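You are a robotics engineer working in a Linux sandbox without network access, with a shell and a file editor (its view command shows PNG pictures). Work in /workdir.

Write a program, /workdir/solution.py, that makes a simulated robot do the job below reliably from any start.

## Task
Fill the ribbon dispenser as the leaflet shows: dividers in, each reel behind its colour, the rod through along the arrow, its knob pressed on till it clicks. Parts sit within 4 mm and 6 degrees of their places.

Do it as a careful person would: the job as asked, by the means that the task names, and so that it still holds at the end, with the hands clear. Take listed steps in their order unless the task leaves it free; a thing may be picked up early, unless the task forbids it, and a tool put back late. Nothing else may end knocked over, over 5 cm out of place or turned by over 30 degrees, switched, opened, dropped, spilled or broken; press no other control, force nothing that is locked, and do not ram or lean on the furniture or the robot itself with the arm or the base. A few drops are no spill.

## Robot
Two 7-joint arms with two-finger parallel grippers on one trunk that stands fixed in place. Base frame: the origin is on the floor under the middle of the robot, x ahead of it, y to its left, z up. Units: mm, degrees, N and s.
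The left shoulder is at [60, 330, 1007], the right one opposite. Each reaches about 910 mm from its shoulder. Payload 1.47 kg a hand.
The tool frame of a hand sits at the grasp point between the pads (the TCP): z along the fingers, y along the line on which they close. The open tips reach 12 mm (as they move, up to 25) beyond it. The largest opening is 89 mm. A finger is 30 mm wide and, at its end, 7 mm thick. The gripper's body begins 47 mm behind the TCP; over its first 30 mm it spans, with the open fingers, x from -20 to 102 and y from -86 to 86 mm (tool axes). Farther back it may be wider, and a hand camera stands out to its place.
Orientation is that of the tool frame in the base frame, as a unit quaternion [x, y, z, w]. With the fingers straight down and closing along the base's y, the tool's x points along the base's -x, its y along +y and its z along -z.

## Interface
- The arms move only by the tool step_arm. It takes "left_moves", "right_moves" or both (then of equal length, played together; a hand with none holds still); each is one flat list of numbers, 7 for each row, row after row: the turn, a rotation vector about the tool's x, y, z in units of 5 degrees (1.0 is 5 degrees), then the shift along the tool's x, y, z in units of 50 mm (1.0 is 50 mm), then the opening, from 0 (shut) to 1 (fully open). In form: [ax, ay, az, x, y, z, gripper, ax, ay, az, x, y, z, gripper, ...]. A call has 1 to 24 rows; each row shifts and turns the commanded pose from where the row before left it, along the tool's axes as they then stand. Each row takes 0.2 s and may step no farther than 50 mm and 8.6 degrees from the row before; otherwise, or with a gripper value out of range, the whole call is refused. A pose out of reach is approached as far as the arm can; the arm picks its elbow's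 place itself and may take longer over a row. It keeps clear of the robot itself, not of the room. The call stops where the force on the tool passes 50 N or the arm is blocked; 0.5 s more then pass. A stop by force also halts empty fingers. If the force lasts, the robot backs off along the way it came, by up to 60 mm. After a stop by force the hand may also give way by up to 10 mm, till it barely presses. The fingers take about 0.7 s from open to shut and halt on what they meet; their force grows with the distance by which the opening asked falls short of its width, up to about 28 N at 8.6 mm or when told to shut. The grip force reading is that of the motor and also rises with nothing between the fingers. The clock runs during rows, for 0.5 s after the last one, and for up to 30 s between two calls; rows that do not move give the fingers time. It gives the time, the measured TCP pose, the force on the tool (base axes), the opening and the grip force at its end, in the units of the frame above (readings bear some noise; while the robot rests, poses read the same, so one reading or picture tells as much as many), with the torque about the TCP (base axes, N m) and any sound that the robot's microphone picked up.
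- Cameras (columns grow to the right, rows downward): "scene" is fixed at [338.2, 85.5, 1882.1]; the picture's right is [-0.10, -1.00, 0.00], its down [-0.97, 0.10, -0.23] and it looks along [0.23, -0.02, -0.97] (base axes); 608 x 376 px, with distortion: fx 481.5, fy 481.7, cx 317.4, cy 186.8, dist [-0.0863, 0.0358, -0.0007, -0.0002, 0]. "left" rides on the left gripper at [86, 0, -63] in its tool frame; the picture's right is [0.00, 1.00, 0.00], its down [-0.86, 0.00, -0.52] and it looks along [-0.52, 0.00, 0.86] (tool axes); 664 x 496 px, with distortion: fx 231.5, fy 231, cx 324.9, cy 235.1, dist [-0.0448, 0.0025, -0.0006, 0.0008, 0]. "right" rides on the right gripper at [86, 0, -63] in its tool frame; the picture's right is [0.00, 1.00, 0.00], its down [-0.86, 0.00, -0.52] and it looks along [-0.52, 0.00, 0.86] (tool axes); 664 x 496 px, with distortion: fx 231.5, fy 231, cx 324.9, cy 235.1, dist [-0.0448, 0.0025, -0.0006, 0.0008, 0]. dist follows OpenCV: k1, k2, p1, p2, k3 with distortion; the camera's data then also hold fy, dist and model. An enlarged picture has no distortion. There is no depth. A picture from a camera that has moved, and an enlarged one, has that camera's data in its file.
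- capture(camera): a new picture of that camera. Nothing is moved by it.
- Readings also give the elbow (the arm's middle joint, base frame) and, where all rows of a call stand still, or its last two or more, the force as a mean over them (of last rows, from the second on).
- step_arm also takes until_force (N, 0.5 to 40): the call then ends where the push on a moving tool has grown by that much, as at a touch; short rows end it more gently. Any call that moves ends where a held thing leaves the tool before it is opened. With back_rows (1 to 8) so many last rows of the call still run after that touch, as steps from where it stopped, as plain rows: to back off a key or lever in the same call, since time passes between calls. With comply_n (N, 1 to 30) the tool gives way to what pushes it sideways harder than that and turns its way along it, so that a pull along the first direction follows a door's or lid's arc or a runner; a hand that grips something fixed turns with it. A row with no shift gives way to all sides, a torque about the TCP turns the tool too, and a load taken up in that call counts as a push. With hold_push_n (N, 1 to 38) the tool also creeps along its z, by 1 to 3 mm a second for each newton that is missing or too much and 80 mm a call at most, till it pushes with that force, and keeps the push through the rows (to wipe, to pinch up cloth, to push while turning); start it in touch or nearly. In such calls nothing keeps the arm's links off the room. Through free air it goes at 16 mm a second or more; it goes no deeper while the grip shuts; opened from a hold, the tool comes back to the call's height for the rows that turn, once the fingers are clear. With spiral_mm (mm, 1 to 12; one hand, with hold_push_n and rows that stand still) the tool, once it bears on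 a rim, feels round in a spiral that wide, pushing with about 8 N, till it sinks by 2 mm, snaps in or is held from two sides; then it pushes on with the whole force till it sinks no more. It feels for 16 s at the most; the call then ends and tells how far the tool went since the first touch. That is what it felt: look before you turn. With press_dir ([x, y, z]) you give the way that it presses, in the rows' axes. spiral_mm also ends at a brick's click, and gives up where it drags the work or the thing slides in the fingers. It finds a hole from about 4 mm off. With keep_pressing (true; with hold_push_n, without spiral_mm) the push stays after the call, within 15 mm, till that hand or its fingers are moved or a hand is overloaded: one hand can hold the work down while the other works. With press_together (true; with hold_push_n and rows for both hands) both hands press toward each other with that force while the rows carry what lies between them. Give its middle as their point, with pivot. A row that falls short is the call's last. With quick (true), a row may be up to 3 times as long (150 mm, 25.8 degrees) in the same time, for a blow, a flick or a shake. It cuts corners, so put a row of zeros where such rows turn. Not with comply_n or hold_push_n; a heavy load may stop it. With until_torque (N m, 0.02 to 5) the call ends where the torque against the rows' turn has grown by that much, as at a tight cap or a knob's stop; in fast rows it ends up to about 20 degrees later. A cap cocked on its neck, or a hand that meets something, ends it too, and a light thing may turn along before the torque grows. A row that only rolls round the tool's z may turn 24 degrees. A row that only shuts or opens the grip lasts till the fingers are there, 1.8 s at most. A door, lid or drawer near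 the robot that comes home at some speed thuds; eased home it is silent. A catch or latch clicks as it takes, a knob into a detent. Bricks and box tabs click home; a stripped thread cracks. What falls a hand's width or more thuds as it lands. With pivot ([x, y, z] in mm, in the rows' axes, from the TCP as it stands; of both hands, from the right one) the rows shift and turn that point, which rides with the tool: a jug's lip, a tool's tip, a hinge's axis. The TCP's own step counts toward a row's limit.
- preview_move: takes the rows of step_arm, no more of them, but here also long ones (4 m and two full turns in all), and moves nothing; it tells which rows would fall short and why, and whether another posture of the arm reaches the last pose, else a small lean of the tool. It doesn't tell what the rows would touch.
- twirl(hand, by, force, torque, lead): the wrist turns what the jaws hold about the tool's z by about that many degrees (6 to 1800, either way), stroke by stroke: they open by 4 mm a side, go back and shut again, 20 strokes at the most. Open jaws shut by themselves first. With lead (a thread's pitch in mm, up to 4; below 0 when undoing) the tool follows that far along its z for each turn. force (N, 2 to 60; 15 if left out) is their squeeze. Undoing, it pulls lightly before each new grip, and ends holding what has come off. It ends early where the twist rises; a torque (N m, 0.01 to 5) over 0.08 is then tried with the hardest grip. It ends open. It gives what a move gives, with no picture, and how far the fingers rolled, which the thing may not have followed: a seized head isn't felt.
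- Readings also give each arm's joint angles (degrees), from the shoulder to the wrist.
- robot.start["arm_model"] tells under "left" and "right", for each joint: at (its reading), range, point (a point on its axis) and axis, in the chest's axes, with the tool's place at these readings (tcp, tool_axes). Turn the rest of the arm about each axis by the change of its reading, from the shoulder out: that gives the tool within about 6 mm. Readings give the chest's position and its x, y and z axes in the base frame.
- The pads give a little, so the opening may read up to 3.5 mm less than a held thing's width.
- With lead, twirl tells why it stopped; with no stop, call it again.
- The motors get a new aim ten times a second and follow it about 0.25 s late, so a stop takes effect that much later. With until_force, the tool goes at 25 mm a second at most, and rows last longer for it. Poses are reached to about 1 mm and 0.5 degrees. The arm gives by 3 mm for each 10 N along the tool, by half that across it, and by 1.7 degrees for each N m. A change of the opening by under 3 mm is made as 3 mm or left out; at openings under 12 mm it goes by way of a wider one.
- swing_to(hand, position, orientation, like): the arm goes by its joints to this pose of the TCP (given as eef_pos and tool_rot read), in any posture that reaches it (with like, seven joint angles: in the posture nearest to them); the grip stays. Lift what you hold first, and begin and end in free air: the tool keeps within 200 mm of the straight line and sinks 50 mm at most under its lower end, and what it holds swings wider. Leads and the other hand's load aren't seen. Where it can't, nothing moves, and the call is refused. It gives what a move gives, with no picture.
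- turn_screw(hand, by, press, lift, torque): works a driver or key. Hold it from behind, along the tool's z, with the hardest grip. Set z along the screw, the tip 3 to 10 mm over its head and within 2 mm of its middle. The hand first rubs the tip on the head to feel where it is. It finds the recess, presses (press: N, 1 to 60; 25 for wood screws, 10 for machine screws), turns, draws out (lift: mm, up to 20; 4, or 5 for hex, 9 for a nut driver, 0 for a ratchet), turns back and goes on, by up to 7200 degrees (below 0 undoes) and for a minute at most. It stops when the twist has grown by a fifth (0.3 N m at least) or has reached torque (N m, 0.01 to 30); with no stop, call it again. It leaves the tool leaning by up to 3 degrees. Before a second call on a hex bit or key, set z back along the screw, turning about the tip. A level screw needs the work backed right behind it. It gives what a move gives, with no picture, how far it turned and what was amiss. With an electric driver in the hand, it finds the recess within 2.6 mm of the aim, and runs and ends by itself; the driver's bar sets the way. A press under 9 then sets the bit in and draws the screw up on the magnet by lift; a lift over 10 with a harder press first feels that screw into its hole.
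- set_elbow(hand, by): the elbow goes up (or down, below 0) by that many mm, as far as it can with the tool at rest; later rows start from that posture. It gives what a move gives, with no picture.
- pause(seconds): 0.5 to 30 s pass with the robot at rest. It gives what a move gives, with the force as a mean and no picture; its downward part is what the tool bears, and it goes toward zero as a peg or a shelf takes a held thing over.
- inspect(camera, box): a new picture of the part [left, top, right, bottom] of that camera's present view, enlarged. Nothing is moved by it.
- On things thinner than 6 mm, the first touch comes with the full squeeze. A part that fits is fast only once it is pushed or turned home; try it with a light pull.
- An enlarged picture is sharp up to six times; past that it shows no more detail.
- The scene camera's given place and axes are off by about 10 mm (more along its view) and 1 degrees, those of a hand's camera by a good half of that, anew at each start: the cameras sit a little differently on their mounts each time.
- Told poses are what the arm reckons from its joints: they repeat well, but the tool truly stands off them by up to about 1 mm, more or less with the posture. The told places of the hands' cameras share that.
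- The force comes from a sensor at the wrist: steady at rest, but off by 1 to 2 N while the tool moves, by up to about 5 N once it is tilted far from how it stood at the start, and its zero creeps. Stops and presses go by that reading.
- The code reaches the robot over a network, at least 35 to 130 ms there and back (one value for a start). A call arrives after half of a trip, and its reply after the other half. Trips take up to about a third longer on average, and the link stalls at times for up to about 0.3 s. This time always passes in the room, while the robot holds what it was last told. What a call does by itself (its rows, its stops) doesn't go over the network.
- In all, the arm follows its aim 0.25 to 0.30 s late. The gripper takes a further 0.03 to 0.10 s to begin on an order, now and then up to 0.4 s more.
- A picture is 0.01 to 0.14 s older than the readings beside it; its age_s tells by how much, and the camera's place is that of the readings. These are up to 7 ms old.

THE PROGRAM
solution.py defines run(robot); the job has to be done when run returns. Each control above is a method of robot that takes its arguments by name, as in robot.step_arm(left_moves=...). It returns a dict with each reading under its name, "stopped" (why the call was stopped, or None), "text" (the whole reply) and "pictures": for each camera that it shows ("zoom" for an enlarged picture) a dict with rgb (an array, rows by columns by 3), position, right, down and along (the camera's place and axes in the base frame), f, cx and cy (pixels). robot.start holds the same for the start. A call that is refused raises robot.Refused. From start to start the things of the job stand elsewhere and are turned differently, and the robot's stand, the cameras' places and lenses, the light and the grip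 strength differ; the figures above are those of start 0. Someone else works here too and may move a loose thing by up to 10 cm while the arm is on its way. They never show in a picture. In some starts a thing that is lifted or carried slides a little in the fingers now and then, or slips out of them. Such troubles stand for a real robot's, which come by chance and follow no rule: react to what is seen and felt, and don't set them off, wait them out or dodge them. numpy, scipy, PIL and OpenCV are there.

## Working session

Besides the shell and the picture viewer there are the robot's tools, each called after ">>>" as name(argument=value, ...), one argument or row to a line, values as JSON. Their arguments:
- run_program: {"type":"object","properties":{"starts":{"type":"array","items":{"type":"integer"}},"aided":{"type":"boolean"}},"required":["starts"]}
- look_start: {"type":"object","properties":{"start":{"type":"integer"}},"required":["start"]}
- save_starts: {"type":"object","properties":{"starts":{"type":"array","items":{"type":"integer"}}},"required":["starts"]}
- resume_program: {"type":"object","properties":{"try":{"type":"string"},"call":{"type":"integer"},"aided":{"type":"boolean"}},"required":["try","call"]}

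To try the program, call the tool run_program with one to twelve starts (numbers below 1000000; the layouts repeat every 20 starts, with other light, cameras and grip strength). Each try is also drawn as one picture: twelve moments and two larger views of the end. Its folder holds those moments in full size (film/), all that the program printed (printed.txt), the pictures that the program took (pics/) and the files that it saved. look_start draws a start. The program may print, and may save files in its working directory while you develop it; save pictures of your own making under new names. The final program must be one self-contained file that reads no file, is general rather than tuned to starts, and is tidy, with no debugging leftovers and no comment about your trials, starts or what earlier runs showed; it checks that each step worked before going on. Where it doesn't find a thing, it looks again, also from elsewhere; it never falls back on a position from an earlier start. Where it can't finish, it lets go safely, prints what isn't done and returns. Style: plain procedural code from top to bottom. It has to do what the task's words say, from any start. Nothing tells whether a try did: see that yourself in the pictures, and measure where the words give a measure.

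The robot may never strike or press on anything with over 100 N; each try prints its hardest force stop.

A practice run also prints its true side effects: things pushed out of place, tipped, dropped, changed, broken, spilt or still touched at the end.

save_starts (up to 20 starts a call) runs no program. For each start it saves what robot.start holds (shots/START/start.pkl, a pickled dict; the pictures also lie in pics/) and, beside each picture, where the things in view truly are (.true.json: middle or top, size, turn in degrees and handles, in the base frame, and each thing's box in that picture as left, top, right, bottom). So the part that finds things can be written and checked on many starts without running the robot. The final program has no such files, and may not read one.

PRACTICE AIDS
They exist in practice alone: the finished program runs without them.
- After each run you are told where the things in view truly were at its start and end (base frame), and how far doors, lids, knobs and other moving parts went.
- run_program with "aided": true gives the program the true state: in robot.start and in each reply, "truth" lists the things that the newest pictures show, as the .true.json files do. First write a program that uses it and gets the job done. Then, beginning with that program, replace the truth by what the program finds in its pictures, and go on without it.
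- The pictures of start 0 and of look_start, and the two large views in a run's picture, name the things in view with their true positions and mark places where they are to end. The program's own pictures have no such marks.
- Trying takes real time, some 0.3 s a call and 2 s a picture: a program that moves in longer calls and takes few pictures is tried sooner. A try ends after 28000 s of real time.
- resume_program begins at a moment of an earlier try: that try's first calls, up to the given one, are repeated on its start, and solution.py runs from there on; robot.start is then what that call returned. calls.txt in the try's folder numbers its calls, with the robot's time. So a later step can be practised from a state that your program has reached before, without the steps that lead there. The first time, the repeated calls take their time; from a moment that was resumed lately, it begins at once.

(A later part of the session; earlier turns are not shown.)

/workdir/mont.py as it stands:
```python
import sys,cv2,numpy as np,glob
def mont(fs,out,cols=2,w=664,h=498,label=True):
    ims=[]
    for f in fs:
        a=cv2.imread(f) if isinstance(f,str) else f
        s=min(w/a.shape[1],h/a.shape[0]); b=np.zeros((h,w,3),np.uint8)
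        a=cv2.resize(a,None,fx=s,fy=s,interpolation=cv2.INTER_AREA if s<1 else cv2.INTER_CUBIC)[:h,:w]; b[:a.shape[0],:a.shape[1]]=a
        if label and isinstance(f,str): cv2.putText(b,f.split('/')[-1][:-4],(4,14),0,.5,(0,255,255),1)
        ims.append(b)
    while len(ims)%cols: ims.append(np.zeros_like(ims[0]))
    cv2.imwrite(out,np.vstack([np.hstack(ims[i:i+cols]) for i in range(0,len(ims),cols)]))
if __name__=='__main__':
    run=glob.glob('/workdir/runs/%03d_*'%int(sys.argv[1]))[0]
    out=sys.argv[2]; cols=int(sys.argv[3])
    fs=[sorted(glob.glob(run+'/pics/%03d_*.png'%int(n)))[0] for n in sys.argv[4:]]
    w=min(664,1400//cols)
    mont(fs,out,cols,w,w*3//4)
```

```bash
cd /workdir && cat src/b_fit.py src/c_robot.py src/z_run.py
```

```text
# ---------------------------------------------------------------- fitting shapes to pictures

def project(view, points):
    local = apply(inv(view["camera"]), points)
    return local[..., :2] / np.maximum(local[..., 2:], 1.0) * view["f"] + view["centre"]


def on_level(view, pixels, height):
    """Where the rays through these pixels meet a level plane."""
    flat = (np.asarray(pixels, float) - view["centre"]) / view["f"]
    rays = np.concatenate([flat, np.ones_like(flat[..., :1])], -1) @ view["camera"][:3, :3].T
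    eye = view["camera"][:3, 3]
    return eye + rays * (height - eye[2]) / np.minimum(rays[..., 2:], -0.05)


def sample(image, pixels):
    pixels = pixels.astype(np.float32)
    return cv2.remap(image, pixels[..., 0], pixels[..., 1], cv2.INTER_LINEAR, borderMode=cv2.BORDER_REPLICATE)


def tint(view, colour):
    """How surely each pixel has that colour, from 0 to 1."""
    if colour not in view["tints"]:
        hue, saturation, value = cv2.split(view["hsv"])
        if colour == "black":
            sure = (0.36 - value) / 0.12
        elif colour == "frame":
            sure = np.maximum(tint(view, "wood"), 0.7 * (1 - tint(view, "mat")))
        else:
            middle, doubt, least, most = COLOURS[colour]
            sure = np.minimum((doubt - abs(wrap(hue - middle))) / 3,
                              np.minimum(saturation - least, most - saturation) / 0.06) + 0.5
        view["tints"][colour] = np.clip(sure, 0, 1).astype(np.float32)
    return view["tints"][colour]


def seen_edges(view, shape, at, others):
    """The shape's edge points in view, their pixels, outward normals there, and which lie on its outline."""
    eye = apply(inv(at), view["camera"][:3, 3])
    edges = shape["edges"]
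    sight = unit(eye - edges[:, :3])
    front1, front2 = (edges[:, 6:9] * sight).sum(1), (edges[:, 9:] * sight).sum(1)
    sharp = (edges[:, 6:9] * edges[:, 9:]).sum(1) < 0.9
    pixels = project(view, apply(at, edges[:, :3]))
    height, width = view["rgb"].shape[:2]
    keep = ((front1 * front2 <= 0) | (sharp & (front1 > 0))) & (abs((edges[:, 3:6] * sight).sum(1)) < 0.97)
    keep &= (pixels > 4).all(1) & (pixels < (width - 5, height - 5)).all(1)
    keep[keep] = ~blocked(shape, edges[keep, :3], eye)
    for other, where in others:
        into = inv(where) @ at
        keep[keep] = ~blocked(other, apply(into, edges[keep, :3]), apply(into, eye))
    edges, sight, pixels = edges[keep], sight[keep], pixels[keep]
    out = unit(np.cross(edges[:, 3:6], sight))
    out *= np.where((out * (edges[:, 6:9] + edges[:, 9:])).sum(1) < 0, -1, 1)[:, None]
    outline = ~blocked(shape, eye + 3 * (edges[:, :3] + 0.4 * out - eye), eye)
    normals = unit(project(view, apply(at, edges[:, :3] + 0.1 * edges[:, 3:6])) - pixels)[:, ::-1] * (1, -1)
    away = project(view, apply(at, edges[:, :3] + 0.1 * out)) - pixels
    return edges[:, :3], pixels, normals * np.where((normals * away).sum(1) < 0, -1, 1)[:, None], outline


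def match_edges(view, shape, at, colour, spread, others):
    """For each edge point, how many pixels off the picture shows that edge, and how clearly."""
    points, pixels, normals, outline = seen_edges(view, shape, at, others)
    keep = outline | (spread < 1.1)
    if keep.sum() < 4:
        return None
    points, pixels, normals, outline = points[keep], pixels[keep], normals[keep], outline[keep]
    zoom = view["f"] / np.median(np.linalg.norm(apply(at, points) - view["camera"][:3, 3], axis=1))
    width = max(spread * zoom, 1.0)
    steps = np.arange(-int(2.5 * width) - 5, int(2.5 * width) + 6)
    line = pixels[:, None] + normals[:, None] * steps[:, None]
    along = (normals[:, ::-1] * (1, -1))[:, None]
    rgb = sum(sample(view["rgb"], line + k * along) for k in (-1.5, 0, 1.5)) / 3
    slope = np.linalg.norm(rgb[:, 4:-2] - rgb[:, 2:-4], axis=2)
    clear = slope / (slope + 0.06 * (rgb[:, 3:-3].mean(2) + 30))
    own = sample(tint(view, colour), line)
    clear *= np.where(outline[:, None], 0.15 + np.clip(own[:, :-6] - own[:, 6:], 0, 0.85), 0.6)
    clear[:, 1:-1] *= (slope[:, 1:-1] >= slope[:, 2:]) & (slope[:, 1:-1] > slope[:, :-2])
    best = 1 + (clear * np.exp(-0.5 * (steps[3:-3] / width) ** 2))[:, 1:-1].argmax(1)
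    rows = np.arange(len(points))
    a, b, c = (slope[rows, best + k] for k in (-1, 0, 1))
    offset = steps[3:-3][best] + np.clip(0.5 * (a - c) / np.minimum(a - 2 * b + c, -1e-6), -0.5, 0.5)
    return {"points": points, "pixels": pixels, "normals": normals, "outline": outline, "offset": offset,
            "clear": clear[rows, best], "width": np.full(len(rows), width), "zoom": np.full(len(rows), zoom)}


def fit(sights, at, freedom, colour, spreads, others=()):
    """Refine a pose from (view, shape) pairs. Freedom is the doubt in its own x, y, z, then in the turns about them.
    Gives the pose and the share of its outline that the pictures bear out."""
    freedom = np.maximum(np.array(freedom, float), 1e-4)
    x = np.zeros(6)
    for spread in spreads:
        now = at @ pose(x[:3], x[3:])
        nudged = [at @ pose(y[:3], y[3:]) for y in x + 0.01 * np.eye(6)]
        found = []
        for view, shape in sights:
            m = match_edges(view, shape, now, colour, spread, [*others, *view["hidden by"]])
            if m:
                m["rate"] = np.stack([((project(view, apply(n, m["points"])) - m["pixels"]) * m["normals"]).sum(1)
                                      for n in nudged], 1) / 0.01
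                found.append(m)
        if not found:
            return now, 0.0
        m = {key: np.concatenate([f[key] for f in found]) for key in found[0]}
        step = np.zeros(6)
        for cut in (2.5, 1.5, 1.0, 0.8, 0.8, 0.8):
            miss = m["offset"] - m["rate"] @ step
            weight = m["clear"] ** 2 / (1 + (miss / (cut * m["width"])) ** 2) ** 2 / m["width"] ** 2
            normal = m["rate"].T @ (m["rate"] * weight[:, None]) + np.diag(freedom ** -2)
            step = np.linalg.solve(normal, m["rate"].T @ (weight * m["offset"]) - x / freedom ** 2)
        x += step
    good = (m["clear"] > 0.25) & (abs(miss) < np.maximum(0.6 * m["zoom"], 1.2))
    return at @ pose(x[:3], x[3:]), float(good[m["outline"]].sum() / max(m["outline"].sum(), 8))


# ---------------------------------------------------------------- the robot

HANDS = ("left", "right")
SIDE = {"left": 1, "right": -1}
OTHER = {"left": "right", "right": "left"}
MOUNT = pose((86, 0, -63), (0, -31.17, 0)) @ pose(turn=(0, 0, 90))
STATE = {}


def call(name, **arguments):
    reply = getattr(STATE["robot"], name)(**arguments)
    STATE["reading"].update(reply)
    return reply


def reading(hand, what):
    return STATE["reading"][f"{hand}_{what}"]


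def tool(hand):
    return pose(reading(hand, "eef_pos"), Rotation.from_quat(reading(hand, "tool_rot")).as_rotvec(degrees=True))


def aimed(at, heading, pitch=0):
    """Tool pose with the fingers down and the camera toward the heading; pitch leans the fingers that way."""
    return pose(at, (0, 0, heading)) @ pose(turn=(180, 0, 0)) @ pose(turn=(0, pitch, 0))


def shifted(m, by):
    return pose(by) @ m


def heading_of(m):
    return bearing(m[:3, 1]) + 90


def from_shoulder(hand, m):
    return m[:3, 3] - (60, SIDE[hand] * 330, 1007)


def twist(hand, m):
    """About how far the last joint stands from the middle of its range."""
    return wrap(heading_of(m) - bearing(from_shoulder(hand, m)))


def stretch(hand, m):
    """How far the arm has to stretch for a tool pose; it ends at about 640."""
    wrist = from_shoulder(hand, m) - 247 * m[:3, 2]
    along = wrist @ m[:3, 2]
    return float(np.hypot(along, norm(wrist - along * m[:3, 2]) - 76))


def chain(hand, angles):
    """The tool pose at these joint angles, and a point on each joint's axis with its direction."""
    start = STATE["robot"].start
    model = start["arm_model"][hand]
    m, end = pose(start["chest position"]), pose(model["tcp"])
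    m[:3, :3], end[:3, :3] = np.transpose(start["chest axes"]), np.transpose(model["tool_axes"])
    points, axes = [], []
    for point, axis, change in zip(np.array(model["point"]), unit(model["axis"]), np.subtract(angles, model["at"])):
        points.append(apply(m, point))
        axes.append(m[:3, :3] @ axis)
        m = m @ pose(point, axis * change) @ pose(-point)
    return m @ end, np.array(points), np.array(axes)


def posture(hand, goal):
    """Joint angles for a tool pose with the elbow up, or None if there are none."""
    side = SIDE[hand]
    angles = np.array([-side * bearing(from_shoulder(hand, goal)), 20, 0, 110, 0, 55, side * twist(hand, goal)])
    for _ in range(25):
        m, points, axes = chain(hand, angles)
        miss = np.r_[goal[:3, 3] - m[:3, 3], 4 * turn_of(goal @ inv(m))]
        rate = np.vstack([np.radians(np.cross(axes, m[:3, 3] - points)).T, 4 * axes.T])
        pull = np.array([0, 0, 0.05, 0, 0.005, 0, 0])
        step = np.linalg.solve(rate.T @ rate + np.diag(pull + 0.02), rate.T @ miss - pull * angles)
        angles = angles + step / max(1, abs(step).max() / 20)
    low, high = np.transpose(STATE["robot"].start["arm_model"][hand]["range"])
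    return angles if norm(miss) < 3 and (angles > low + 5).all() and (angles < high - 5).all() else None


def aim(hand):
    """The pose that the arm was last told, from which its next rows count."""
    return STATE["aim"][hand]


def note_aim(hand, told):
    """Keep track of the told pose; where the arm ended elsewhere, take its reading. True if it got there."""
    off = inv(told) @ tool(hand)
    there = norm(off[:3, 3]) < 3 and norm(turn_of(off)) < 1.5
    STATE["aim"][hand] = told if there else tool(hand)
    return there


def move(hand, *goals, opening=None, step=45, rest=2, **options):
    """Go through the goals in straight lines, turning the way that the wrist allows. True if it got to the last."""
    if opening is not None:
        STATE["opening"][hand] = float(np.clip(opening / 89, 0, 1))
    way = [aim(hand)]
    middle = bearing(from_shoulder(hand, way[0])) + SIDE[hand] * reading(hand, "joint angles")[6]
    heading = middle + wrap(heading_of(way[0]) - middle)
    for goal in goals:
        start, end = way[-1], bearing(from_shoulder(hand, goal)) + twist(hand, goal)
        lean = pose(turn=(0, 0, -heading)) @ start
        change = turn_of(inv(lean) @ pose(turn=(0, 0, -end)) @ goal)
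        count = int(np.ceil(max(norm((goal - start)[:3, 3]) / step, (abs(end - heading) + norm(change)) / 8, 1)))
        for share in np.arange(1, count + 1) / count:
            way.append(pose(turn=(0, 0, heading + (end - heading) * share)) @ lean @ pose(turn=change * share))
            way[-1][:3, 3] = (start + (goal - start) * share)[:3, 3]
        heading = end
    way += way[-1:] * rest
    for first in range(0, len(way) - 1, 24):
        part = way[first:first + 25]
        rows = [inv(a) @ b for a, b in zip(part, part[1:])]
        flat = [float(v) for row in rows for v in (*turn_of(row) / 5, *row[:3, 3] / 50, STATE["opening"][hand])]
        reply = call("step_arm", **{f"{hand}_moves": flat}, **options)
        STATE["heard"] += reply["text"]
        if reply["stopped"]:
            fine = [shifted(a, (b - a)[:3, 3] * t) for a, b in zip(part, part[1:]) for t in np.linspace(0, 1, 30)]
            note_aim(hand, min(fine, key=lambda m: norm((m - tool(hand))[:3, 3])))
            return False
        if not note_aim(hand, part[-1]) and norm((part[-1] - tool(hand))[:3, 3]) > 10:
            return False
    return norm((way[-1] - tool(hand))[:3, 3]) < 3


def move_exactly(hand, goal, back, across):
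    """End on the goal, closely so in the direction across. Tiny steps don't move the arm: each starts from back."""
    for _ in range(5):
        move(hand, shifted(goal, back), goal, step=10)
        if abs((tool(hand) - goal)[:3, 3] @ across) < 0.25:
            break


def jaws(hand, opening):
    move(hand, opening=opening, rest=3)
    return reading(hand, "gripper_width")


def travel(hand, goal, opening=None):
    """Go up to where nothing stands, across by the joints, and down to the goal."""
    start, end = (shifted(m, (0, 0, max(0, STATE["table"] + 180 - m[2, 3]))) for m in (aim(hand), goal))
    angles = posture(hand, end)
    if angles is None or posture(hand, goal) is None:
        raise RuntimeError(f"the {hand} arm does not reach {goal[:3, 3].round()}")
    if start[2, 3] > aim(hand)[2, 3] + 3:
        move(hand, start, rest=0)
    if norm((end - start)[:3, 3]) > 60 or abs(angles - reading(hand, "joint angles")).max() > 25:
        call("swing_to", hand=hand, position=end[:3, 3].tolist(), like=angles.tolist(),
             orientation=Rotation.from_matrix(end[:3, :3]).as_quat().tolist())
        if not note_aim(hand, end):
            raise RuntimeError(f"the {hand} arm was stopped on its way")
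    if not move(hand, end, goal, opening=opening, step=35):
        raise RuntimeError(f"the {hand} arm was stopped on its way down")


def park(hand):
    middle = STATE["frame"][1, 3] if "frame" in STATE else 0
    travel(hand, aimed((430, middle / 2 + SIDE[hand] * 460, 1000), 0, 10))


def look(hand, shape=None, at=None, margin=15, box=(0, 0, 664, 496)):
    """A picture from the hand's camera, enlarged on a shape if one is given."""
    now = tool(hand)
    camera = now @ STATE["mount"][hand]
    if shape is not None:
        lens = STATE["robot"].start["pictures"][hand]
        points = apply(inv(camera) @ at, np.vstack(shape["corners"]))
        flat = points[:, :2] / np.maximum(points[:, 2:], 20)
        flat = flat * np.maximum(1 - 0.04 * (flat ** 2).sum(1, keepdims=True), 0.8) * lens["f"] + (lens["cx"], lens["cy"])
        spare = margin * lens["f"] / max(points[:, 2].mean(), 20)
        low, high = np.clip(flat.min(0) - spare, 0, (664, 496)), np.clip(flat.max(0) + spare, 0, (664, 496))
        half = np.clip(max((high - low) / (4, 3)), 28, 165) * np.array([2, 1.5])
        middle = np.clip((low + high) / 2, half, (664, 496) - half)
        box = (*middle - half, *middle + half)
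    picture = call("inspect", camera=hand, box=[int(v) for v in box])["pictures"]["zoom"]
    rgb = picture["rgb"].astype(np.float32) / STATE["white"][hand]
    return {"rgb": cv2.GaussianBlur(rgb, (0, 0), 0.8), "tints": {},
            "hsv": cv2.cvtColor(cv2.GaussianBlur(rgb, (0, 0), 1.2) / 255, cv2.COLOR_RGB2HSV),
            "f": picture["f"], "centre": np.array([picture["cx"], picture["cy"]]), "camera": camera,
            "hidden by": [(bulk(reading(h, "gripper_width")), tool(h)) for h in HANDS]}


def calibrate(hand):
    """Find how the camera sits on the hand from the fingers in its pictures, and its colour cast from the grey body."""
    for place in ((540, 230, 980), (500, 130, 1020), (520, 350, 1020)):
        travel(hand, aimed(np.array(place) * (1, SIDE[hand], 1), 0, 35))
        sights = []
        for opening, box in ((89, (130, 215, 530, 495)), (45, (190, 240, 470, 450)), (13, (130, 215, 530, 495)),
                             (13, (220, 250, 440, 415))):
            width = jaws(hand, opening)
            sights.append(({**look(hand, box=box), "camera": MOUNT, "hidden by": []}, gripper(width)))
        at, _ = fit(sights[:1], np.eye(4), (6, 6, 6, 0, 0, 0), "black", (8, 6, 4, 3, 2))
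        at, share = fit(sights, at, (4, 4, 4, 0.7, 0.7, 0.7), "black", (3, 2, 1.2, 1.2, 0.6, 0.4, 0.3, 0.2, 0.2, 0.2))
        if share > 0.65:
            grey = np.median(sights[2][0]["rgb"][-8:, 250:400].reshape(-1, 3), axis=0)
            STATE["mount"][hand], STATE["white"][hand] = inv(at) @ MOUNT, grey / grey.mean()
            return
    raise RuntimeError(f"the {hand} camera does not show its fingers clearly")


def begin(robot):
    STATE.clear()
    STATE.update(robot=robot, reading=dict(robot.start), table=740.0, heard="", placed={},
                 opening={hand: 1.0 for hand in HANDS}, mount={hand: MOUNT for hand in HANDS},
                 white={hand: np.ones(3, np.float32) for hand in HANDS})
    STATE["aim"] = {hand: tool(hand) for hand in HANDS}
```

```bash
cd /workdir && cat m1.py dev.py lg.sh
```

```text
import sys; sys.path.insert(0,'/workdir')
import dev; dev.hook()
from dev import *
COARSE=(5,3,2,1.3,.8,.5,.3,.25); FINE=(2,1.3,.8,.5,.3,.25,.2)
def grasp(point,heading,pitch,width): return aimed(point,heading,pitch)@pose((0,0,-tip_reach(width)))
K={'divider':dict(shape=DIVIDER,colour='brown',grasp=grasp((0,0,-4),-90,15,4),open=28,loose=(.15,2,2,4,.2,.2)),
   'reel':dict(shape=REEL,grasp=grasp((0,0,-8.5),0,0,52),open=70,loose=(2,.15,2,0,4,.2)),
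   'rod':dict(shape=ROD,colour='timber',grasp=grasp((125,0,-12),0,0,8),open=34,loose=(2,.15,2,0,4,.2)),
   'head':dict(shape=ROD,colour='timber',grasp=grasp((-18,0,-12),180,0,22),open=44,loose=(2,.15,2,0,4,.2)),
   'knob':dict(shape=KNOB,colour='brown',grasp=grasp((8.5,0,-7),0,0,22),open=42,loose=(2,.15,2,0,4,.2))}
def truth(n): return [t for t in dev.D['truth'] if n in t['name']]
def placed(): return [(s,STATE['frame']@m) for s,m in STATE['placed'].values()]
def view_from(target,heading,slope,distance,pitch=None):
    m=aimed((0,0,0),heading,slope+5 if pitch is None else pitch); sight=aimed((0,0,0),heading,slope)[:3,2]
    return shifted(m,np.array(target)-distance*sight-apply(m,MOUNT[:3,3]))
def locate_frame(hand,near=None,others=()):
    F=STATE['frame']; v=look(hand,FRAME,F); S=[(v,FRAME)]
    F,q=fit(S,F,(4,4,1.5,.2,.2,3),'frame',COARSE,placed()+list(others))
    if near is not None:
        S.append((look(hand,DIVIDER,F@pose((near,0,0)),25),FRAME)); F,q=fit(S,F,(1,1,1,.15,.15,.5),'frame',FINE[2:],placed()+list(others))
    STATE['frame']=F; return S
def pick(hand,k,at,colour=None,lift=70,free=(4,4,1,.3,.3,4)):
    k=K[k]; colour=colour or k['colour']
    travel(hand,at@k['grasp']@pose((0,0,-65)),k['open']+14)
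    v=look(hand,k['shape'],at); at,q=fit([(v,k['shape'])],at,free,colour,COARSE)
    goal=at@k['grasp']; move(hand,goal@pose((0,0,-35)),opening=k['open'],rest=1); move(hand,goal,step=10,until_force=5)
    if q<.5: raise RuntimeError('not there')
    w=jaws(hand,0); held=inv(tool(hand))@at; held[1,3]=0; held[:3,:3]=inv(k['grasp'])[:3,:3]
    if lift: move(hand,shifted(aim(hand),(0,0,lift)),step=20)
    return held
def inhand(hand,k,held,colour=None,extra=(),others=(),free=None):
    k=K[k]; T=tool(hand); v=look(hand,k['shape'],T@held,8)
    at,q=fit([(v,k['shape'])]+[(e,k['shape']) for e in extra],T@held,free or k['loose'],colour or k['colour'],COARSE[1:],others)
    log('  INHAND change',fmte(inv(held)@inv(T)@at))
    if reading(hand,'gripper_width')<2: raise RuntimeError('lost')
    return inv(T)@at
def witness(hand,shape,at,near):
    F=STATE['frame']; S=locate_frame(hand,None,[(shape,at)]); v=look(hand,shape,near,15) if shape is not ROD else look(hand,REEL,near,30)
    F2,q=fit(S+[(v,FRAME)],STATE['frame'],(1,1,1,.15,.15,.5),'frame',FINE[2:],placed()+[(shape,at)])
    log('  arm offset',fmte(inv(F)@F2)); STATE['frame']=F
    return [{**u,'camera':F@inv(F2)@u['camera']} for u in (S[0][0],v)]
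def run(robot):
    try: job(robot)
    except RuntimeError as e:
        print(e); log(e); call('capture',camera='scene'); log([(t['name'],t['centre'],t.get('tilt')) for t in dev.D['truth']]); look('left'); look('right')
def job(robot):
    begin(robot); T0={}
    for h in HANDS:
        calibrate(h); jaws(h,89); travel(h,aimed((500,SIDE[h]*230,1050),0,25)); look(h)
        for t in dev.D['truth']: T0[t['name']+str(t['centre'])]=t
        park(h)
    find=lambda n:[t for t in T0.values() if n in t['name']]
    rod=find('ribbon rod')[0]['centre']; ym=(rod[1]-148+find('red satin')[0]['centre'][1]+55)/2; target=pose((np.clip(rod[0]-20,450,575),ym,776),(0,0,90))
    f=find('frame')[0]; F=STATE['frame']=pose((*f['centre'][:2],776),(0,0,f['yaw']))
    h=min(HANDS,key=lambda h:norm(from_shoulder(h,F))); turn=wrap(90-f['yaw']); G=grasp((0,0,-24),0 if turn>0 else 180,0,74)
    off=min((-50,-25,0,25,50),key=lambda x:max(stretch(h,F@pose((x,0,0))@G),610)+abs(x)/10); G=pose((off,0,0))@G
    travel(h,shifted(F@G,(0,0,90)),89); locate_frame(h); F=STATE['frame']
    move(h,shifted(F@G,(0,0,40)),rest=1); move(h,F@G,step=10,until_force=5); jaws(h,0)
    a=shifted(F,(0,0,16)); b=shifted(a,(*(target-F)[:2,3],0)); move(h,a@G,b@G,shifted(target,(0,0,16))@G,step=25)
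    move(h,shifted(target,(0,0,F[2,3]-777))@G,step=5,until_force=4); jaws(h,89); move(h,shifted(aim(h),(0,0,100)))
    STATE['frame']=target; locate_frame(h); park(h)
    divs=sorted(find('divider'),key=lambda t:t['centre'][1])
    for x,t in zip(SLOTS,divs):
        log('DIVIDER',x); seat=STATE['frame']@pose((x,0,0))
        held=pick('left','divider',pose((*t['centre'][:2],771),(0,0,90)))
        travel('right',view_from(seat[:3,3]+(0,0,20),90,50,230),89)
        travel('left',shifted(seat,(0,0,55))@inv(held)); move('left',shifted(seat,(0,0,24))@inv(held),step=10,until_force=5)
        locate_frame('left',x,[(DIVIDER,tool('left')@held)])
        held=inhand('left','divider',held,extra=witness('right',DIVIDER,tool('left')@held,tool('left')@held)[1:],others=placed()+[(FRAME,STATE['frame'])])
        seat=STATE['frame']@pose((x,0,0)); move_exactly('left',shifted(seat,(0,0,17.5))@inv(held),(0,0,4),seat[:3,0])
        move('left',shifted(seat,(0,0,-1))@inv(held),step=3,until_force=4); log('  DEPTH',fmte(inv(seat)@tool('left')@held))
        jaws('left',20); move('left',shifted(aim('left'),(0,0,80)),step=20); STATE['placed'][x]=(DIVIDER,pose((x,0,0)))
    park('left')
    for x,c in zip(BAYS,('blue','yellow','red','green','purple','orange')):
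        log('REEL',x,c); seat=STATE['frame']@pose((x,0,0))
        held=pick('right','reel',pose(find(c+' satin')[0]['centre'],(0,0,90)),c)
        travel('right',shifted(seat,(0,0,58))@inv(held)); locate_frame('right',None,[(REEL,tool('right')@held)]); held=inhand('right','reel',held,c)
        seat=STATE['frame']@pose((x,0,0)); move('right',shifted(seat,(0,0,40))@inv(held),step=10,rest=1)
        move('right',shifted(seat,(0,0,-.5))@inv(held),step=5,until_force=4); log('  DEPTH',fmte(inv(seat)@tool('right')@held))
        jaws('right',62); move('right',shifted(aim('right'),(0,0,90)),step=20); STATE['placed'][x]=(REEL,pose((x,0,0)))
        fit([(look('right',REEL,seat),REEL)],seat,(3,3,1,0,3,5),c,COARSE,[p for p in placed() if norm(p[1][:3,3]-seat[:3,3])>5]+[(FRAME,STATE['frame'])])
    park('right'); log('ROD')
    held=pick('left','rod',pose(np.array(rod)+(0,118.5,0),(0,0,-90)),free=(4,4,1,0,.3,3))
    travel('left',STATE['frame']@pose((-150,0,110))@inv(held)); held=inhand('left','rod',held)
    held=pick('right','head',tool('left')@held,lift=0,free=(2,2,2,0,.5,.5)); jaws('left',40); move('left',shifted(aim('left'),(0,0,50)))
    travel('left',shifted(aim('left'),(0,250,0)))
    held=inhand('right','head',held); locate_frame('right',None,[(ROD,tool('right')@held)]); F=STATE['frame']
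    line=lambda gap:STATE['frame']@pose((-120-ROD_LENGTH-gap,0,0))
    move('right',shifted(line(35),(0,0,110))@inv(held),line(35)@inv(held),step=30)
    tip=line(35)@pose((ROD_LENGTH,0,0)); E=[]
    for hd,sl in((-70,20),(-65,52)):
        travel('left',view_from(tip[:3,3],hd,sl,230),89); E+=witness('left',ROD,tool('right')@held,tip)[1:]
    inhand('right','head',held); held=inhand('right','head',held,extra=E,others=placed()+[(FRAME,F)],free=(2,1,2,0,3,.5))
    move('right',line(5)@inv(held),step=10)
    for gap in(-40,-110,-180):
        move('right',line(gap)@inv(held),step=10,until_force=4); look('left')
    locate_frame('right',None,[(ROD,tool('right')@held)]); inhand('right','head',held)
    move('right',line(-ROD_LENGTH+.3)@inv(held),step=10,until_force=6); look('left')
    log('KNOB'); rodpose=held
    held=pick('left','knob',pose(find('knob')[0]['centre'],(0,0,-90)))
    seat=lambda gap:STATE['frame']@pose((130+gap,0,0))
    travel('left',seat(35)@inv(held)); locate_frame('left',None,[(KNOB,tool('left')@held)]); held=inhand('left','knob',held)
    move('left',seat(18)@inv(held),step=10)
    for gap in(10,6,3,0,-2,-4,-6,-8):
        ok=move('left',seat(gap)@inv(held),step=2,until_force=30); log('   R',reading('right','eef_pos'),reading('right','ft_force'))
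        if 'click' in STATE['heard'] or abs(reading('left','ft_force')[1])>30: break
    log(STATE['reading']['text'])
    look('left',KNOB,seat(0),30); jaws('left',44); jaws('right',44)
    for h in HANDS: move(h,shifted(aim(h),(0,0,100)),step=20); locate_frame(h)
    log(dev.D['truth'])
"""development helpers: loads src/*.py into one namespace"""
import glob,pickle,sys,time,types,os,linecache
from mont import mont
def source(): return ''.join(open(f).read() for f in sorted(glob.glob('/workdir/src/*.py')))
sol=types.ModuleType('sol'); _s=source(); linecache.cache['sol']=(len(_s),None,_s.splitlines(True),'sol'); exec(compile(_s,'sol','exec'),sol.__dict__)
globals().update({k:v for k,v in sol.__dict__.items() if not k.startswith('__')})
np.set_printoptions(precision=2,suppress=True,linewidth=200)
def overlay(v,items,scale=1):
    a=np.clip(v['rgb'],0,255).astype(np.uint8)[...,::-1].copy()
    if scale!=1: a=cv2.resize(a,None,fx=scale,fy=scale,interpolation=cv2.INTER_CUBIC)
    for s,M,*o in items:
        P,u,n,out=sol.seen_edges(v,s,M,list(o[0] if o else [])+list(v.get('hidden by',[])))
        for p,m,k in zip(u,n,out):
            t=m[::-1]*[1,-1]*1.5; p=(p+.5)*scale-.5
            cv2.line(a,tuple(((p-t)*16).astype(int)),tuple(((p+t)*16).astype(int)),(255,0,255) if k else (255,255,0),1,cv2.LINE_AA,4)
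    return a
def fmt(M): return '[%.1f %.1f %.1f|%.1f %.1f %.1f]'%(*M[:3,3],*Rotation.from_matrix(M[:3,:3]).as_euler('xyz',degrees=True))
def fmte(M): return '[%.2f %.2f %.2f|%.2f %.2f %.2f]'%(*M[:3,3],*turn_of(M))
D={'n':0,'fit':0,'truth':[],'f':None,'views':{}}
def log(*a):
    if D['f'] is None: D['f']=open('log.txt','w',buffering=1)
    print(*a,file=D['f'])
def name_of(s): return next((k for k in('FRAME','DIVIDER','REEL','ROD','KNOB') if getattr(sol,k) is s),'shape')
def hook():
    import warnings; warnings.simplefilter('ignore'); cv2.setNumThreads(1)
    o=dict(sol.__dict__); os.makedirs('ov',exist_ok=True)
    def call(name,**kw):
        r=o['call'](name,**kw); D['n']+=1
        if r.get('truth') is not None and r.get('pictures'): D['truth']=r['truth']
        if r.get('stopped') or 'sound' in r.get('text','').lower() or 'heard' in r.get('text','').lower(): log('   ! call',D['n'],r.get('stopped'),[l for l in r['text'].splitlines() if 'sound' in l.lower() or 'heard' in l.lower()])
        return r
    def move(hand,*goals,**kw):
        ok=o['move'](hand,*goals,**kw); M=tool(hand); j=reading(hand,'joint angles')
        e=''
        if goals: e='err %s %s'%(M[:3,3]-goals[-1][:3,3],turn_of(M@inv(goals[-1])))
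        log(' c%d %s %s:'%(D['n'],sys._getframe(1).f_code.co_name,hand[0]),M[:3,3].round(1),'h%.0f'%wrap(heading_of(M)),e,'w',reading(hand,'gripper_width'),'F',reading(hand,'ft_force'),'j',np.round(j).astype(int),'' if ok else 'STOP')
        return ok
    def look(hand,*a,**kw):
        v=o['look'](hand,*a,**kw); v['n']=D['n']; v['truth']=D['truth']; v['hand']=hand
        pickle.dump({**v,'rgb':cv2.imencode('.png',np.clip(v['rgb'],0,255).round().astype(np.uint8))[1],'hsv':None,'tints':{},'tool':tool(hand),'w':reading(hand,'gripper_width')},open('ov/%03d.pkl'%D['n'],'wb'))
        return v
    def fit(sights,at,freedom,colour,spreads,others=()):
        M,q=o['fit'](sights,at,freedom,colour,spreads,others); who=sys._getframe(1).f_code.co_name
        if who in('detect',): return M,q
        D['fit']+=1; nm=name_of(sights[0][1])
        key={'FRAME':'frame','DIVIDER':'divider','REEL':colour+' satin','ROD':'ribbon rod','KNOB':'knob'}.get(nm,'?')
        c=apply(M,[(0,0,-8) if nm=='FRAME' else (0,0,-3) if nm=='DIVIDER' else (118.5,0,0) if nm=='ROD' else (0,0,0)])[0]
        T=sorted([t for t in sights[-1][0].get('truth') or [] if key in t['name']],key=lambda t:norm(t['centre']-c))
        log(' fit%d %s %s pics %s q%.2f'%(D['fit'],who,nm,[v['n'] for v,_ in sights],q),fmt(M),'moved',fmte(inv(at)@M),('vs truth %s yaw %s tilt %s'%((c-T[0]['centre']).round(1),T[0].get('yaw'),T[0].get('tilt'))) if T else '')
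        for v,s in sights: cv2.imwrite('ov/f%03d_%03d.jpg'%(D['fit'],v['n']),overlay(v,[(s,M,others)]))
        return M,q
    sol.call,sol.move,sol.look,sol.fit=call,move,look,fit
    globals().update(call=call,move=move,look=look,fit=fit)
def loadview(run,n):
    v=pickle.load(open('%s/ov/%03d.pkl'%(run,n),'rb')); v['rgb']=cv2.imdecode(v['rgb'],1).astype(np.float32)
    v['hsv']=cv2.cvtColor(cv2.GaussianBlur(v['rgb'],(0,0),.9)/255,cv2.COLOR_RGB2HSV); return v
#!/bin/bash
# lg.sh RUN START FROM TO : compact log
awk "/$3/,/${4:-ZZZZ}/" /workdir/runs/$(printf %03d $1)_start$2/log.txt | sed 's/the force on the tool changed.*got/F/; s/ j \[.*\]//; s/\] \[[^]]*\] w/] w/' | cut -c1-${W:-170}
```

```bash
cd /workdir && ./lg.sh 10 0 '^ROD'; echo =========; ./lg.sh 10 1 '^ROD'
```

```text
ROD
 c281 travel l: [593.4 324.1 839.9] h-90 err [-0.6   0.6   0.08] w 48.0 F [-0.1, -0.4, 0.0] 
 fit61 pick ROD pics [282] q0.85 [594.0 447.9 762.7|0.0 0.1 -90.0] moved [0.59 0.05 -0.34|-0.00 0.14 0.05] vs truth [ 0.1 -0.6 -0.6] yaw 0.0 tilt 90
 c283 pick l: [594.  323.1 809.5] h-90 err [-0.15  0.3   0.33] w 33.9 F [0.1, -0.2, -0.1] 
 c284 pick l: [594.5 323.1 774.6] h-90 err [0.35 0.21 0.42] w 33.9 F [0.0, 0.2, 0.1] 
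 c285 jaws l: [594.5 323.1 774.7] h-90  w 7.7 F [0.2, 0.2, 0.1] 
 c286 pick l: [594.4 322.7 844.7] h-90 err [ 0.25 -0.19  0.52] w 7.7 F [-0.4, -0.3, -0.3] 
 c287 travel l: [594.2 322.1 919.2] h-90 err [ 0.05 -0.79 -0.8 ] w 7.7 F [0.0, -0.1, -0.7] 
 c289 travel l: [574.5   1.3 898.4] h90 err [-0.13 -0.1   0.22] w 7.7 F [-0.1, -0.8, -0.6] 
 fit62 inhand ROD pics [290] q0.79 [574.6 -123.6 886.8|0.2 -0.3 90.1] moved [-0.03 0.08 0.12|0.00 -0.27 -0.02] vs truth [-0.6 -0.1  0.4] yaw -180.0 tilt 90
  INHAND change [-0.03 0.08 0.12|0.00 -0.27 -0.02]
 c292 travel r: [ 575.3 -141.6  963.8] h-90 err [0.49 0.34 0.04] w 58.2 F [-0.2, 0.2, 0.3] 
 fit63 pick ROD pics [293] q0.73 [574.9 -122.9 888.1|0.2 -0.3 90.2] moved [0.70 -0.30 1.28|-0.00 -0.06 0.09] vs truth [-0.5  0.6  1.8] yaw -180.0 tilt 90
 c294 pick r: [ 575.  -141.2  935.3] h-90 err [-0.05 -0.04  0.28] w 44.5 F [-0.4, 0.3, 0.2] 
 c295 pick r: [ 575.1 -141.4  899.8] h-90 err [ 0.15 -0.44 -0.22] w 44.5 F [-0.4, 0.4, 0.4] 
 c296 jaws r: [ 575.1 -141.4  899.9] h-90  w 21.8 F [-0.3, 0.3, 0.4] 
 c297 jaws l: [574.6   1.3 898.6] h90  w 40.3 F [-0.2, -0.4, -0.2] 
 c298 job l: [574.8   1.6 948.3] h90 err [0.17 0.2  0.12] w 40.3 F [-0.6, -0.3, 0.3] 
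 c300 travel l: [574.9 251.5 948.3] h90 err [0.27 0.1  0.12] w 40.3 F [-0.6, -0.2, -0.2] 
 fit64 inhand ROD pics [301] q0.54 [574.9 -121.5 887.0|0.1 -0.1 90.1] moved [0.79 0.05 -0.89|0.00 -0.04 0.04] vs truth [-0.3  1.   0.3] yaw -180.0 tilt 90
  INHAND change [0.79 0.05 -0.89|0.00 -0.04 0.04]
 fit65 locate_frame FRAME pics [302] q0.89 [575.1 27.0 776.6|0.1 -0.1 90.0] moved [0.45 -0.78 0.10|-0.03 -0.10 0.03] vs truth [0.1 2.  0.6] yaw 90.0 tilt 0
 c303 job r: [ 575.1 -402.1  787.7] h-90 err [-0.03 -0.27 -0.99] w 21.8 F [0.2, 0.1, 0.1] 
 c305 travel l: [531.   -5.4 899.4] h-70 err [0.37 0.5  0.35] w 89.0 F [0.1, 0.0, -0.4] 
 fit66 locate_frame FRAME pics [306] q0.99 [574.5 25.9 776.3|0.1 -0.1 90.0] moved [-1.07 0.58 -0.28|-0.00 0.03 0.04] vs truth [-0.5  0.9  0.3] yaw 90.0 tilt 0
 fit67 witness FRAME pics [306, 307] q0.99 [574.5 26.0 776.1|0.1 -0.1 90.0] moved [0.08 0.05 -0.16|-0.01 -0.02 -0.04] vs truth [-0.5  1.   0.1] yaw 90.0 tilt 0
  arm offset [-0.99 0.63 -0.43|-0.02 0.01 0.00]
 c308 travel l: [530.5  -5.7 920.6] h-70 err [-0.13  0.2   0.6 ] w 89.0 F [-0.4, 0.1, -0.6] 
 c310 travel l: [501.2  30.7 811.7] h-65 err [ 0.18 -0.08  0.17] w 89.0 F [-0.4, 0.4, -1.0] 
 fit68 locate_frame FRAME pics [311] q0.83 [575.0 25.4 775.6|0.1 -0.1 89.9] moved [-1.55 0.08 -1.00|-0.07 -0.01 -0.10] vs truth [ 0.   0.4 -0.4] yaw 90.0 tilt 0
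 fit69 witness FRAME pics [311, 312] q0.75 [575.0 25.5 775.5|0.0 -0.1 89.8] moved [0.05 0.01 -0.08|-0.02 -0.03 -0.14] vs truth [ 0.   0.5 -0.5] yaw 90.0 tilt 0
  arm offset [-1.50 0.09 -1.08|-0.09 -0.04 -0.24]
 fit70 inhand ROD pics [313] q0.69 [575.1 -383.0 775.2|0.2 0.4 90.1] moved [-0.09 -0.04 -0.11|-0.00 0.54 -0.06] vs truth [ 1.   1.5 -0.6] yaw -180.0 tilt 90
  INHAND change [-0.09 -0.04 -0.11|-0.00 0.54 -0.06]
 fit71 inhand ROD pics [314, 307, 312] q0.71 [575.2 -382.0 774.8|0.2 -0.2 90.2] moved [0.93 -0.14 -0.56|0.00 -0.03 0.04] vs truth [0.9 2.5 0.1] yaw -180.0 tilt 90
  INHAND change [0.93 -0.14 -0.56|0.00 -0.03 0.04]
 c315 job r: [ 575.2 -372.7  788.6] h-90 err [ 0.22  0.06 -0.71] w 21.8 F [0.1, 0.2, 0.4] 
 c316 job r: [ 574.6 -328.   789.1] h-90 err [-0.38 -0.24 -0.27] w 21.8 F [-0.4, -0.1, 0.4] 
 c318 job r: [ 574.6 -257.7  789.1] h-90 err [-0.39  0.06 -0.37] w 21.8 F [-0.1, -0.4, 0.4] 
 c320 job r: [ 574.9 -188.2  788.9] h-90 err [-0.09 -0.44 -0.67] w 21.8 F [-0.1, 0.2, 0.3] 
 fit72 locate_frame FRAME pics [322] q0.00 [575.1 27.0 776.6|0.1 -0.1 90.0] moved [0.00 0.00 0.00|0.00 -0.00 -0.00] vs truth [0.1 2.  0.6] yaw 90.0 tilt 0
 fit73 inhand ROD pics [323] q0.15 [574.8 -168.5 775.9|0.2 0.1 90.1] moved [-0.54 0.09 0.27|0.00 0.24 -0.04] vs truth [-0.4  2.  -0.3] yaw -180.0 tilt 90
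  INHAND change [-0.54 0.09 0.27|0.00 0.24 -0.04]
 c324 job r: [ 574.7 -113.6  788.8] h-90 err [-0.3  -0.04 -0.87] w 21.8 F [-0.2, 0.5, 0.3] 
KNOB
 c326 travel l: [500.9  30.9 919.5] h-65 err [-0.12  0.12 -0.5 ] w 89.0 F [-0.4, 0.1, -1.5] 
 c328 travel l: [534.9 281.6 844.6] h-90 err [-0.1   0.1   0.59] w 56.0 F [-0.1, -0.1, 0.0] 
 fit74 pick KNOB pics [329] q0.97 [534.4 290.6 761.7|-0.0 -0.1 -89.9] moved [-0.61 -0.59 -0.26|-0.00 -0.05 0.08] vs truth [-0.6  0.6 -0.3] yaw -85.0 tilt 89
 c330 pick l: [534.6 281.7 813.8] h-90 err [ 0.18 -0.46  0.03] w 41.9 F [-0.4, -0.3, 0.0] 
 c331 pick l: [534.2 281.7 778.9] h-90 err [-0.22 -0.43  0.13] w 41.9 F [0.2, -0.1, 0.0] 
 c332 jaws l: [534.4 281.6 779.3] h-90  w 21.8 F [0.7, -0.2, 0.8] 
 c333 pick l: [534.3 282.  849.7] h-90 err [-0.12 -0.13  0.93] w 21.8 F [-0.4, -0.5, -0.4] 
 c334 travel l: [534.2 282.3 919.2] h-90 err [-0.22  0.17 -0.8 ] w 21.8 F [-0.9, -0.2, -0.2] 
 c336 travel l: [575.3 200.9 794.6] h90 err [ 0.15 -0.05  0.22] w 21.8 F [0.0, -0.5, 0.0] 
 fit75 locate_frame FRAME pics [337] q0.00 [575.1 27.0 776.6|0.1 -0.1 90.0] moved [0.00 0.00 0.00|0.00 -0.00 -0.00] vs truth [0.1 1.  0.6] yaw 90.0 tilt 0
 fit76 inhand KNOB pics [338] q0.79 [575.2 192.4 777.4|0.1 0.0 89.7] moved [0.47 -0.02 0.36|-0.00 0.11 -0.01] vs truth [ 0.2 -0.6  0.4] yaw 84.0 tilt 90
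  INHAND change [0.47 -0.02 0.36|-0.00 0.11 -0.01]
 c339 job l: [575.7 183.4 794.6] h90 err [ 0.57 -0.05  0.59] w 21.8 F [-0.4, -0.3, -0.5] 
 c340 job l: [575.5 175.4 794.5] h90 err [ 0.37 -0.05  0.5 ] w 21.8 F [-0.6, 0.2, 0.2] 
   R [574.8, -113.8, 788.9] [-0.3, -0.2, 0.1]
 c341 job l: [575.8 171.2 794. ] h90 err [ 0.67 -0.25  0.  ] w 21.8 F [-0.7, 0.5, 0.1] 
   R [575.0, -113.8, 789.1] [0.0, -0.3, 0.3]
 c342 job l: [575.5 168.6 793.9] h90 err [ 0.37  0.15 -0.09] w 21.8 F [-0.5, 0.0, -0.2] 
   R [574.9, -113.6, 789.0] [-0.3, -0.1, 0.5]
 c343 job l: [574.9 166.  793.7] h90 err [-0.23  0.55 -0.29] w 21.8 F [-0.4, -0.3, -0.3] 
   R [574.9, -113.7, 789.0] [-0.1, -0.2, 0.2]
 c344 job l: [575.7 163.7 794.2] h90 err [0.57 0.25 0.21] w 21.8 F [-0.6, 1.9, -0.6] 
   R [574.9, -114.4, 788.8] [0.0, -1.6, 0.4]
 c345 job l: [575.5 163.3 793.9] h90 err [ 0.37  1.85 -0.08] w 21.8 F [-0.5, 2.9, -0.5] 
   R [574.8, -115.1, 788.6] [0.2, -2.8, 0.4]
 c346 job l: [575.7 162.4 793.9] h90 err [ 0.57  2.95 -0.08] w 21.8 F [-0.7, 5.3, 0.2] STOP
   R [575.1, -115.8, 789.2] [-0.1, -4.3, 0.5]
 c347 job l: [575.9 159.9 793.5] h90 err [ 0.77  2.45 -0.48] w 21.8 F [0.3, 7.5, 0.2] 
   R [575.5, -118.2, 788.4] [-0.5, -6.9, 0.5]
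time_s: 501.4
left_eef_pos: [575.9, 159.9, 793.5]
left_tool_rot: [0.708, 0.706, 0.001, -0.003]
left_ft_force: [0.3, 7.5, 0.2]
left_mean force: [0.21, 7.54, 0.08]
left_moment: [0.19, -0.1, 0.03]
left_gripper_width: 21.8
left_finger_force: 27.7
left_joint angles: [19.4, 27.4, -1.1, 110.5, 0.4, 42.4, 108.0]
left_elbow: [232.1, 271.1, 1242.9]
right_eef_pos: [575.5, -118.2, 788.4]
right_tool_rot: [-0.706, 0.708, 0.002, -0.003]
right_ft_force: [-0.5, -6.9, 0.5]
right_mean force: [-0.63, -6.81, 0.52]
right_moment: [-0.02, -0.04, 0.1]
right_gripper_width: 21.8
right_finger_force: 28.1
right_joint angles: [25.5, 30.3, -3.4, 106.8, 2.6, 43.3, 110.7]
right_elbow: [235.9, -249.9, 1234.1]
left joints allow a turn about the tool's z of: [320.0, -100.0]
chest position: [0.2, 0.2, 1006.9]
chest axes: [[1.0, 0.0, 0.0], [0.0, 1.0, 0.0], [0.0, 0.0, 1.0]]
 c349 jaws l: [576.  156.3 794.8] h90  w 44.2 F [0.4, 4.0, 0.5] 
 c350 jaws r: [ 575.4 -114.   788.6] h-90  w 44.5 F [-0.6, -1.2, 0.2] 
 c351 job l: [575.1 154.6 894.2] h90 err [-0.03 -2.85  0.22] w 43.5 F [-0.3, -0.2, 0.1] 
 fit77 locate_frame FRAME pics [352] q0.87 [574.0 19.2 776.5|0.1 0.1 89.8] moved [-7.73 1.09 -0.11|0.00 0.19 -0.22] vs truth [-0.  -0.8  0.5] yaw 90.0 tilt 0
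 c353 job r: [ 575.5 -114.   888.9] h-90 err [ 0.5  -0.44 -0.77] w 44.5 F [-0.2, -0.2, 0.6] 
 fit78 locate_frame FRAME pics [354] q0.91 [573.9 21.7 776.9|0.1 -0.1 89.9] moved [2.50 0.15 0.42|-0.01 -0.24 0.15] vs truth [-0.2  1.7  0.9] yaw 90.0 tilt 0
[{'name': 'dispenser frame', 'centre': [574.0, 20.0, 768.0], 'size': [240.0, 74.0, 56.0], 'yaw': 90.0, 'tilt': 0, 'foot_top_z': [740.0, 796.0]}, {'name': 'ribbon divider'
=========
ROD
 c281 travel l: [443.4 223.7 839.9] h-90 err [-0.6   0.2   0.08] w 47.9 F [-0.6, -0.1, 0.1] 
 fit61 pick ROD pics [282] q0.85 [444.1 347.7 762.4|-0.0 0.0 -90.1] moved [0.78 0.10 -0.64|-0.00 0.03 -0.10] vs truth [-0.1 -0.8 -0.7] yaw 0.0 tilt 90
 c283 pick l: [444.2 223.2 809.3] h-90 err [0.31 0.51 0.19] w 33.8 F [-0.4, 0.1, 0.7] 
 c284 pick l: [443.5 223.1 774.2] h-90 err [-0.39  0.39  0.09] w 33.8 F [-0.7, 0.3, 0.7] 
 c285 jaws l: [443.6 223.1 774.2] h-90  w 7.6 F [-0.3, 0.5, 0.5] 
 c286 pick l: [443.8 223.3 844.4] h-90 err [-0.09  0.59  0.29] w 7.6 F [-0.5, 0.5, 0.3] 
 c287 travel l: [444.1 223.1 920.5] h-90 err [0.21 0.39 0.5 ] w 7.6 F [-0.4, -0.2, 0.3] 
 c289 travel l: [451.5 -88.5 898.6] h90 err [-0.01  0.27  0.13] w 7.6 F [-0.3, 0.1, 0.6] 
 fit62 inhand ROD pics [290] q0.79 [452.2 -213.9 886.1|0.2 -0.9 90.4] moved [-0.85 0.20 -0.25|0.00 -0.74 -0.01] vs truth [-0.7 -2.5  1. ] yaw 180.0 tilt 90
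  INHAND change [-0.85 0.20 -0.25|0.00 -0.74 -0.01]
 c292 travel r: [ 452.7 -232.7  963. ] h-90 err [0.2  0.44 0.13] w 58.5 F [-0.3, -0.2, 0.4] 
 fit63 pick ROD pics [293] q0.73 [454.0 -211.6 888.1|0.2 -0.9 90.3] moved [2.30 -1.87 1.94|0.00 0.00 -0.11] vs truth [0.4 0.8 3. ] yaw 180.0 tilt 90
 c294 pick r: [ 454.3 -229.8  934.8] h-90 err [ 0.06  0.58 -0.05] w 44.5 F [-0.2, -0.1, 0.6] 
 c295 pick r: [ 453.8 -229.6  899.9] h-90 err [-0.34  0.23  0.05] w 44.5 F [-0.5, -0.2, 0.5] 
 c296 jaws r: [ 453.9 -229.6  900. ] h-90  w 21.7 F [0.1, -0.4, 0.3] 
 c297 jaws l: [451.2 -88.5 898.6] h91  w 40.3 F [-0.5, 0.4, 1.0] 
 c298 job l: [451.5 -88.4 949.2] h91 err [-0.01  0.37  0.73] w 40.3 F [-0.6, 0.2, 0.4] 
 c300 travel l: [451.4 162.2 948.7] h91 err [-0.11  0.97  0.23] w 40.3 F [-0.2, 0.0, 1.0] 
 fit64 inhand ROD pics [301] q0.74 [454.0 -211.9 887.3|0.1 -0.3 90.2] moved [-0.18 -0.09 -0.60|-0.00 0.42 -0.09] vs truth [ 0.5 -0.4  0.9] yaw 180.0 tilt 90
  INHAND change [-0.18 -0.09 -0.60|-0.00 0.42 -0.09]
 fit65 locate_frame FRAME pics [302] q0.79 [451.4 -63.4 776.7|0.2 -0.1 90.8] moved [0.04 -0.67 0.05|0.00 -0.11 0.12] vs truth [1.4 0.6 0.7] yaw 91.0 tilt 0
 c303 job r: [ 457.2 -491.5  788. ] h-89 err [-0.36 -0.95 -0.52] w 21.7 F [-0.2, -0.5, 0.8] 
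 c305 travel l: [409.7 -95.6 898.8] h-70 err [ 0.52  0.62 -0.29] w 88.9 F [-0.5, 0.2, 0.7] 
 fit66 locate_frame FRAME pics [306] q0.91 [449.5 -64.2 776.7|0.2 -0.1 90.8] moved [-0.83 1.87 -0.02|-0.01 0.03 0.01] vs truth [-0.5 -0.2  0.7] yaw 91.0 tilt 0
 fit67 witness FRAME pics [306, 307] q0.93 [449.5 -64.2 776.6|0.2 -0.1 90.8] moved [0.06 0.02 -0.03|-0.01 0.01 -0.03] vs truth [-0.5 -0.2  0.6] yaw 91.0 tilt 0
  arm offset [-0.77 1.89 -0.05|-0.01 0.04 -0.02]
 c308 travel l: [409.6 -96.9 919.9] h-70 err [ 0.42 -0.68 -0.1 ] w 88.9 F [-0.4, 0.4, 0.9] 
 c310 travel l: [379.5 -59.8 811.7] h-65 err [-0.08 -0.26  0.14] w 88.9 F [-0.6, 0.7, 0.8] 
 fit68 locate_frame FRAME pics [311] q0.69 [449.6 -64.7 776.0|0.2 -0.1 90.8] moved [-1.26 1.86 -0.71|-0.06 0.02 -0.00] vs truth [-0.5 -0.7 -0. ] yaw 91.0 tilt 0
 fit69 witness FRAME pics [311, 312] q0.56 [449.5 -64.5 776.0|0.1 -0.1 90.7] moved [0.14 0.08 0.03|-0.03 0.02 -0.14] vs truth [-0.5 -0.5  0. ] yaw 91.0 tilt 0
  arm offset [-1.12 1.95 -0.68|-0.10 0.04 -0.15]
 fit70 inhand ROD pics [313] q0.72 [457.0 -473.7 775.4|0.3 0.5 90.8] moved [0.15 0.02 -0.21|-0.00 0.40 0.09] vs truth [ 0.4 -0.2  0.3] yaw -178.0 tilt 90
  INHAND change [0.15 0.02 -0.21|-0.00 0.40 0.09]
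 fit71 inhand ROD pics [314, 307, 312] q0.85 [457.1 -472.7 774.8|0.3 0.1 91.0] moved [1.09 -0.09 -0.79|0.00 -0.02 0.25] vs truth [0.1 0.7 0.6] yaw -178.0 tilt 90
  INHAND change [1.09 -0.09 -0.79|0.00 -0.02 0.25]
 c315 job r: [ 457.5 -461.7  789.1] h-89 err [ 0.53 -0.06 -0.27] w 21.7 F [-0.4, -0.2, 0.5] 
 c316 job r: [ 456.3 -416.8  789.2] h-89 err [-0.02 -0.15 -0.25] w 21.7 F [-0.6, 0.3, 0.9] 
 c318 job r: [ 455.4 -346.7  789.3] h-89 err [ 0.09 -0.04 -0.27] w 21.7 F [-0.6, -0.5, 0.7] 
 c320 job r: [ 454.8 -277.6  788.7] h-89 err [ 0.5  -0.94 -1.  ] w 21.7 F [0.2, -2.1, 1.0] 
 fit72 locate_frame FRAME pics [322] q0.00 [451.6 -63.2 776.7|0.2 -0.1 91.0] moved [0.23 -0.23 0.01|0.00 0.00 0.21] vs truth [  0.6 -42.1   0.7] yaw 90.0 tilt 0
 fit73 inhand ROD pics [323] q0.63 [454.7 -259.8 776.1|0.2 -0.2 90.6] moved [-1.01 0.04 0.77|0.00 -0.22 -0.18] vs truth [ 1.4 -0.3  0.6] yaw -180.0 tilt 90
  INHAND change [-1.01 0.04 0.77|0.00 -0.22 -0.18]
 c324 job r: [ 454.8 -202.8  788.5] h-89 err [ 0.85 -0.57 -1.34] w 21.7 F [-0.4, 0.1, 0.4] 
KNOB
 c326 travel l: [379.6 -59.6 919.9] h-65 err [ 0.02 -0.06 -0.1 ] w 88.9 F [-1.3, 0.4, 0.6] 
 c328 travel l: [385.1 181.4 843.9] h-90 err [ 0.1  -0.1  -0.11] w 55.5 F [-0.4, 0.5, 0.9] 
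 fit74 pick KNOB pics [329] q0.00 [385.1 190.0 762.0|0.0 -0.0 -90.0] moved [-0.03 0.05 0.00|0.00 -0.00 0.01] vs truth [  0.1 -91.    0. ] yaw -85.0 tilt 89
 c330 pick l: [384.6 181.4 814. ] h-90 err [-0.46 -0.13 -0.01] w 41.4 F [-0.6, 0.6, 0.6] 
   ! call 331 stopped in row 3 (left hand): F []
 c331 pick l: [385.4 181.  805. ] h-90 err [ 0.34 -0.53 25.99] w 41.4 F [-0.8, -0.1, 1.0] STOP
not there
[('dispenser frame', [451.0, 53.0, 768.0], 0), ('ribbon divider', [451.0, 143.0, 781.0], 18), ('ribbon divider', [451.0, 119.0, 781.0], 18), ('ribbon divider', [452.0, 95
```

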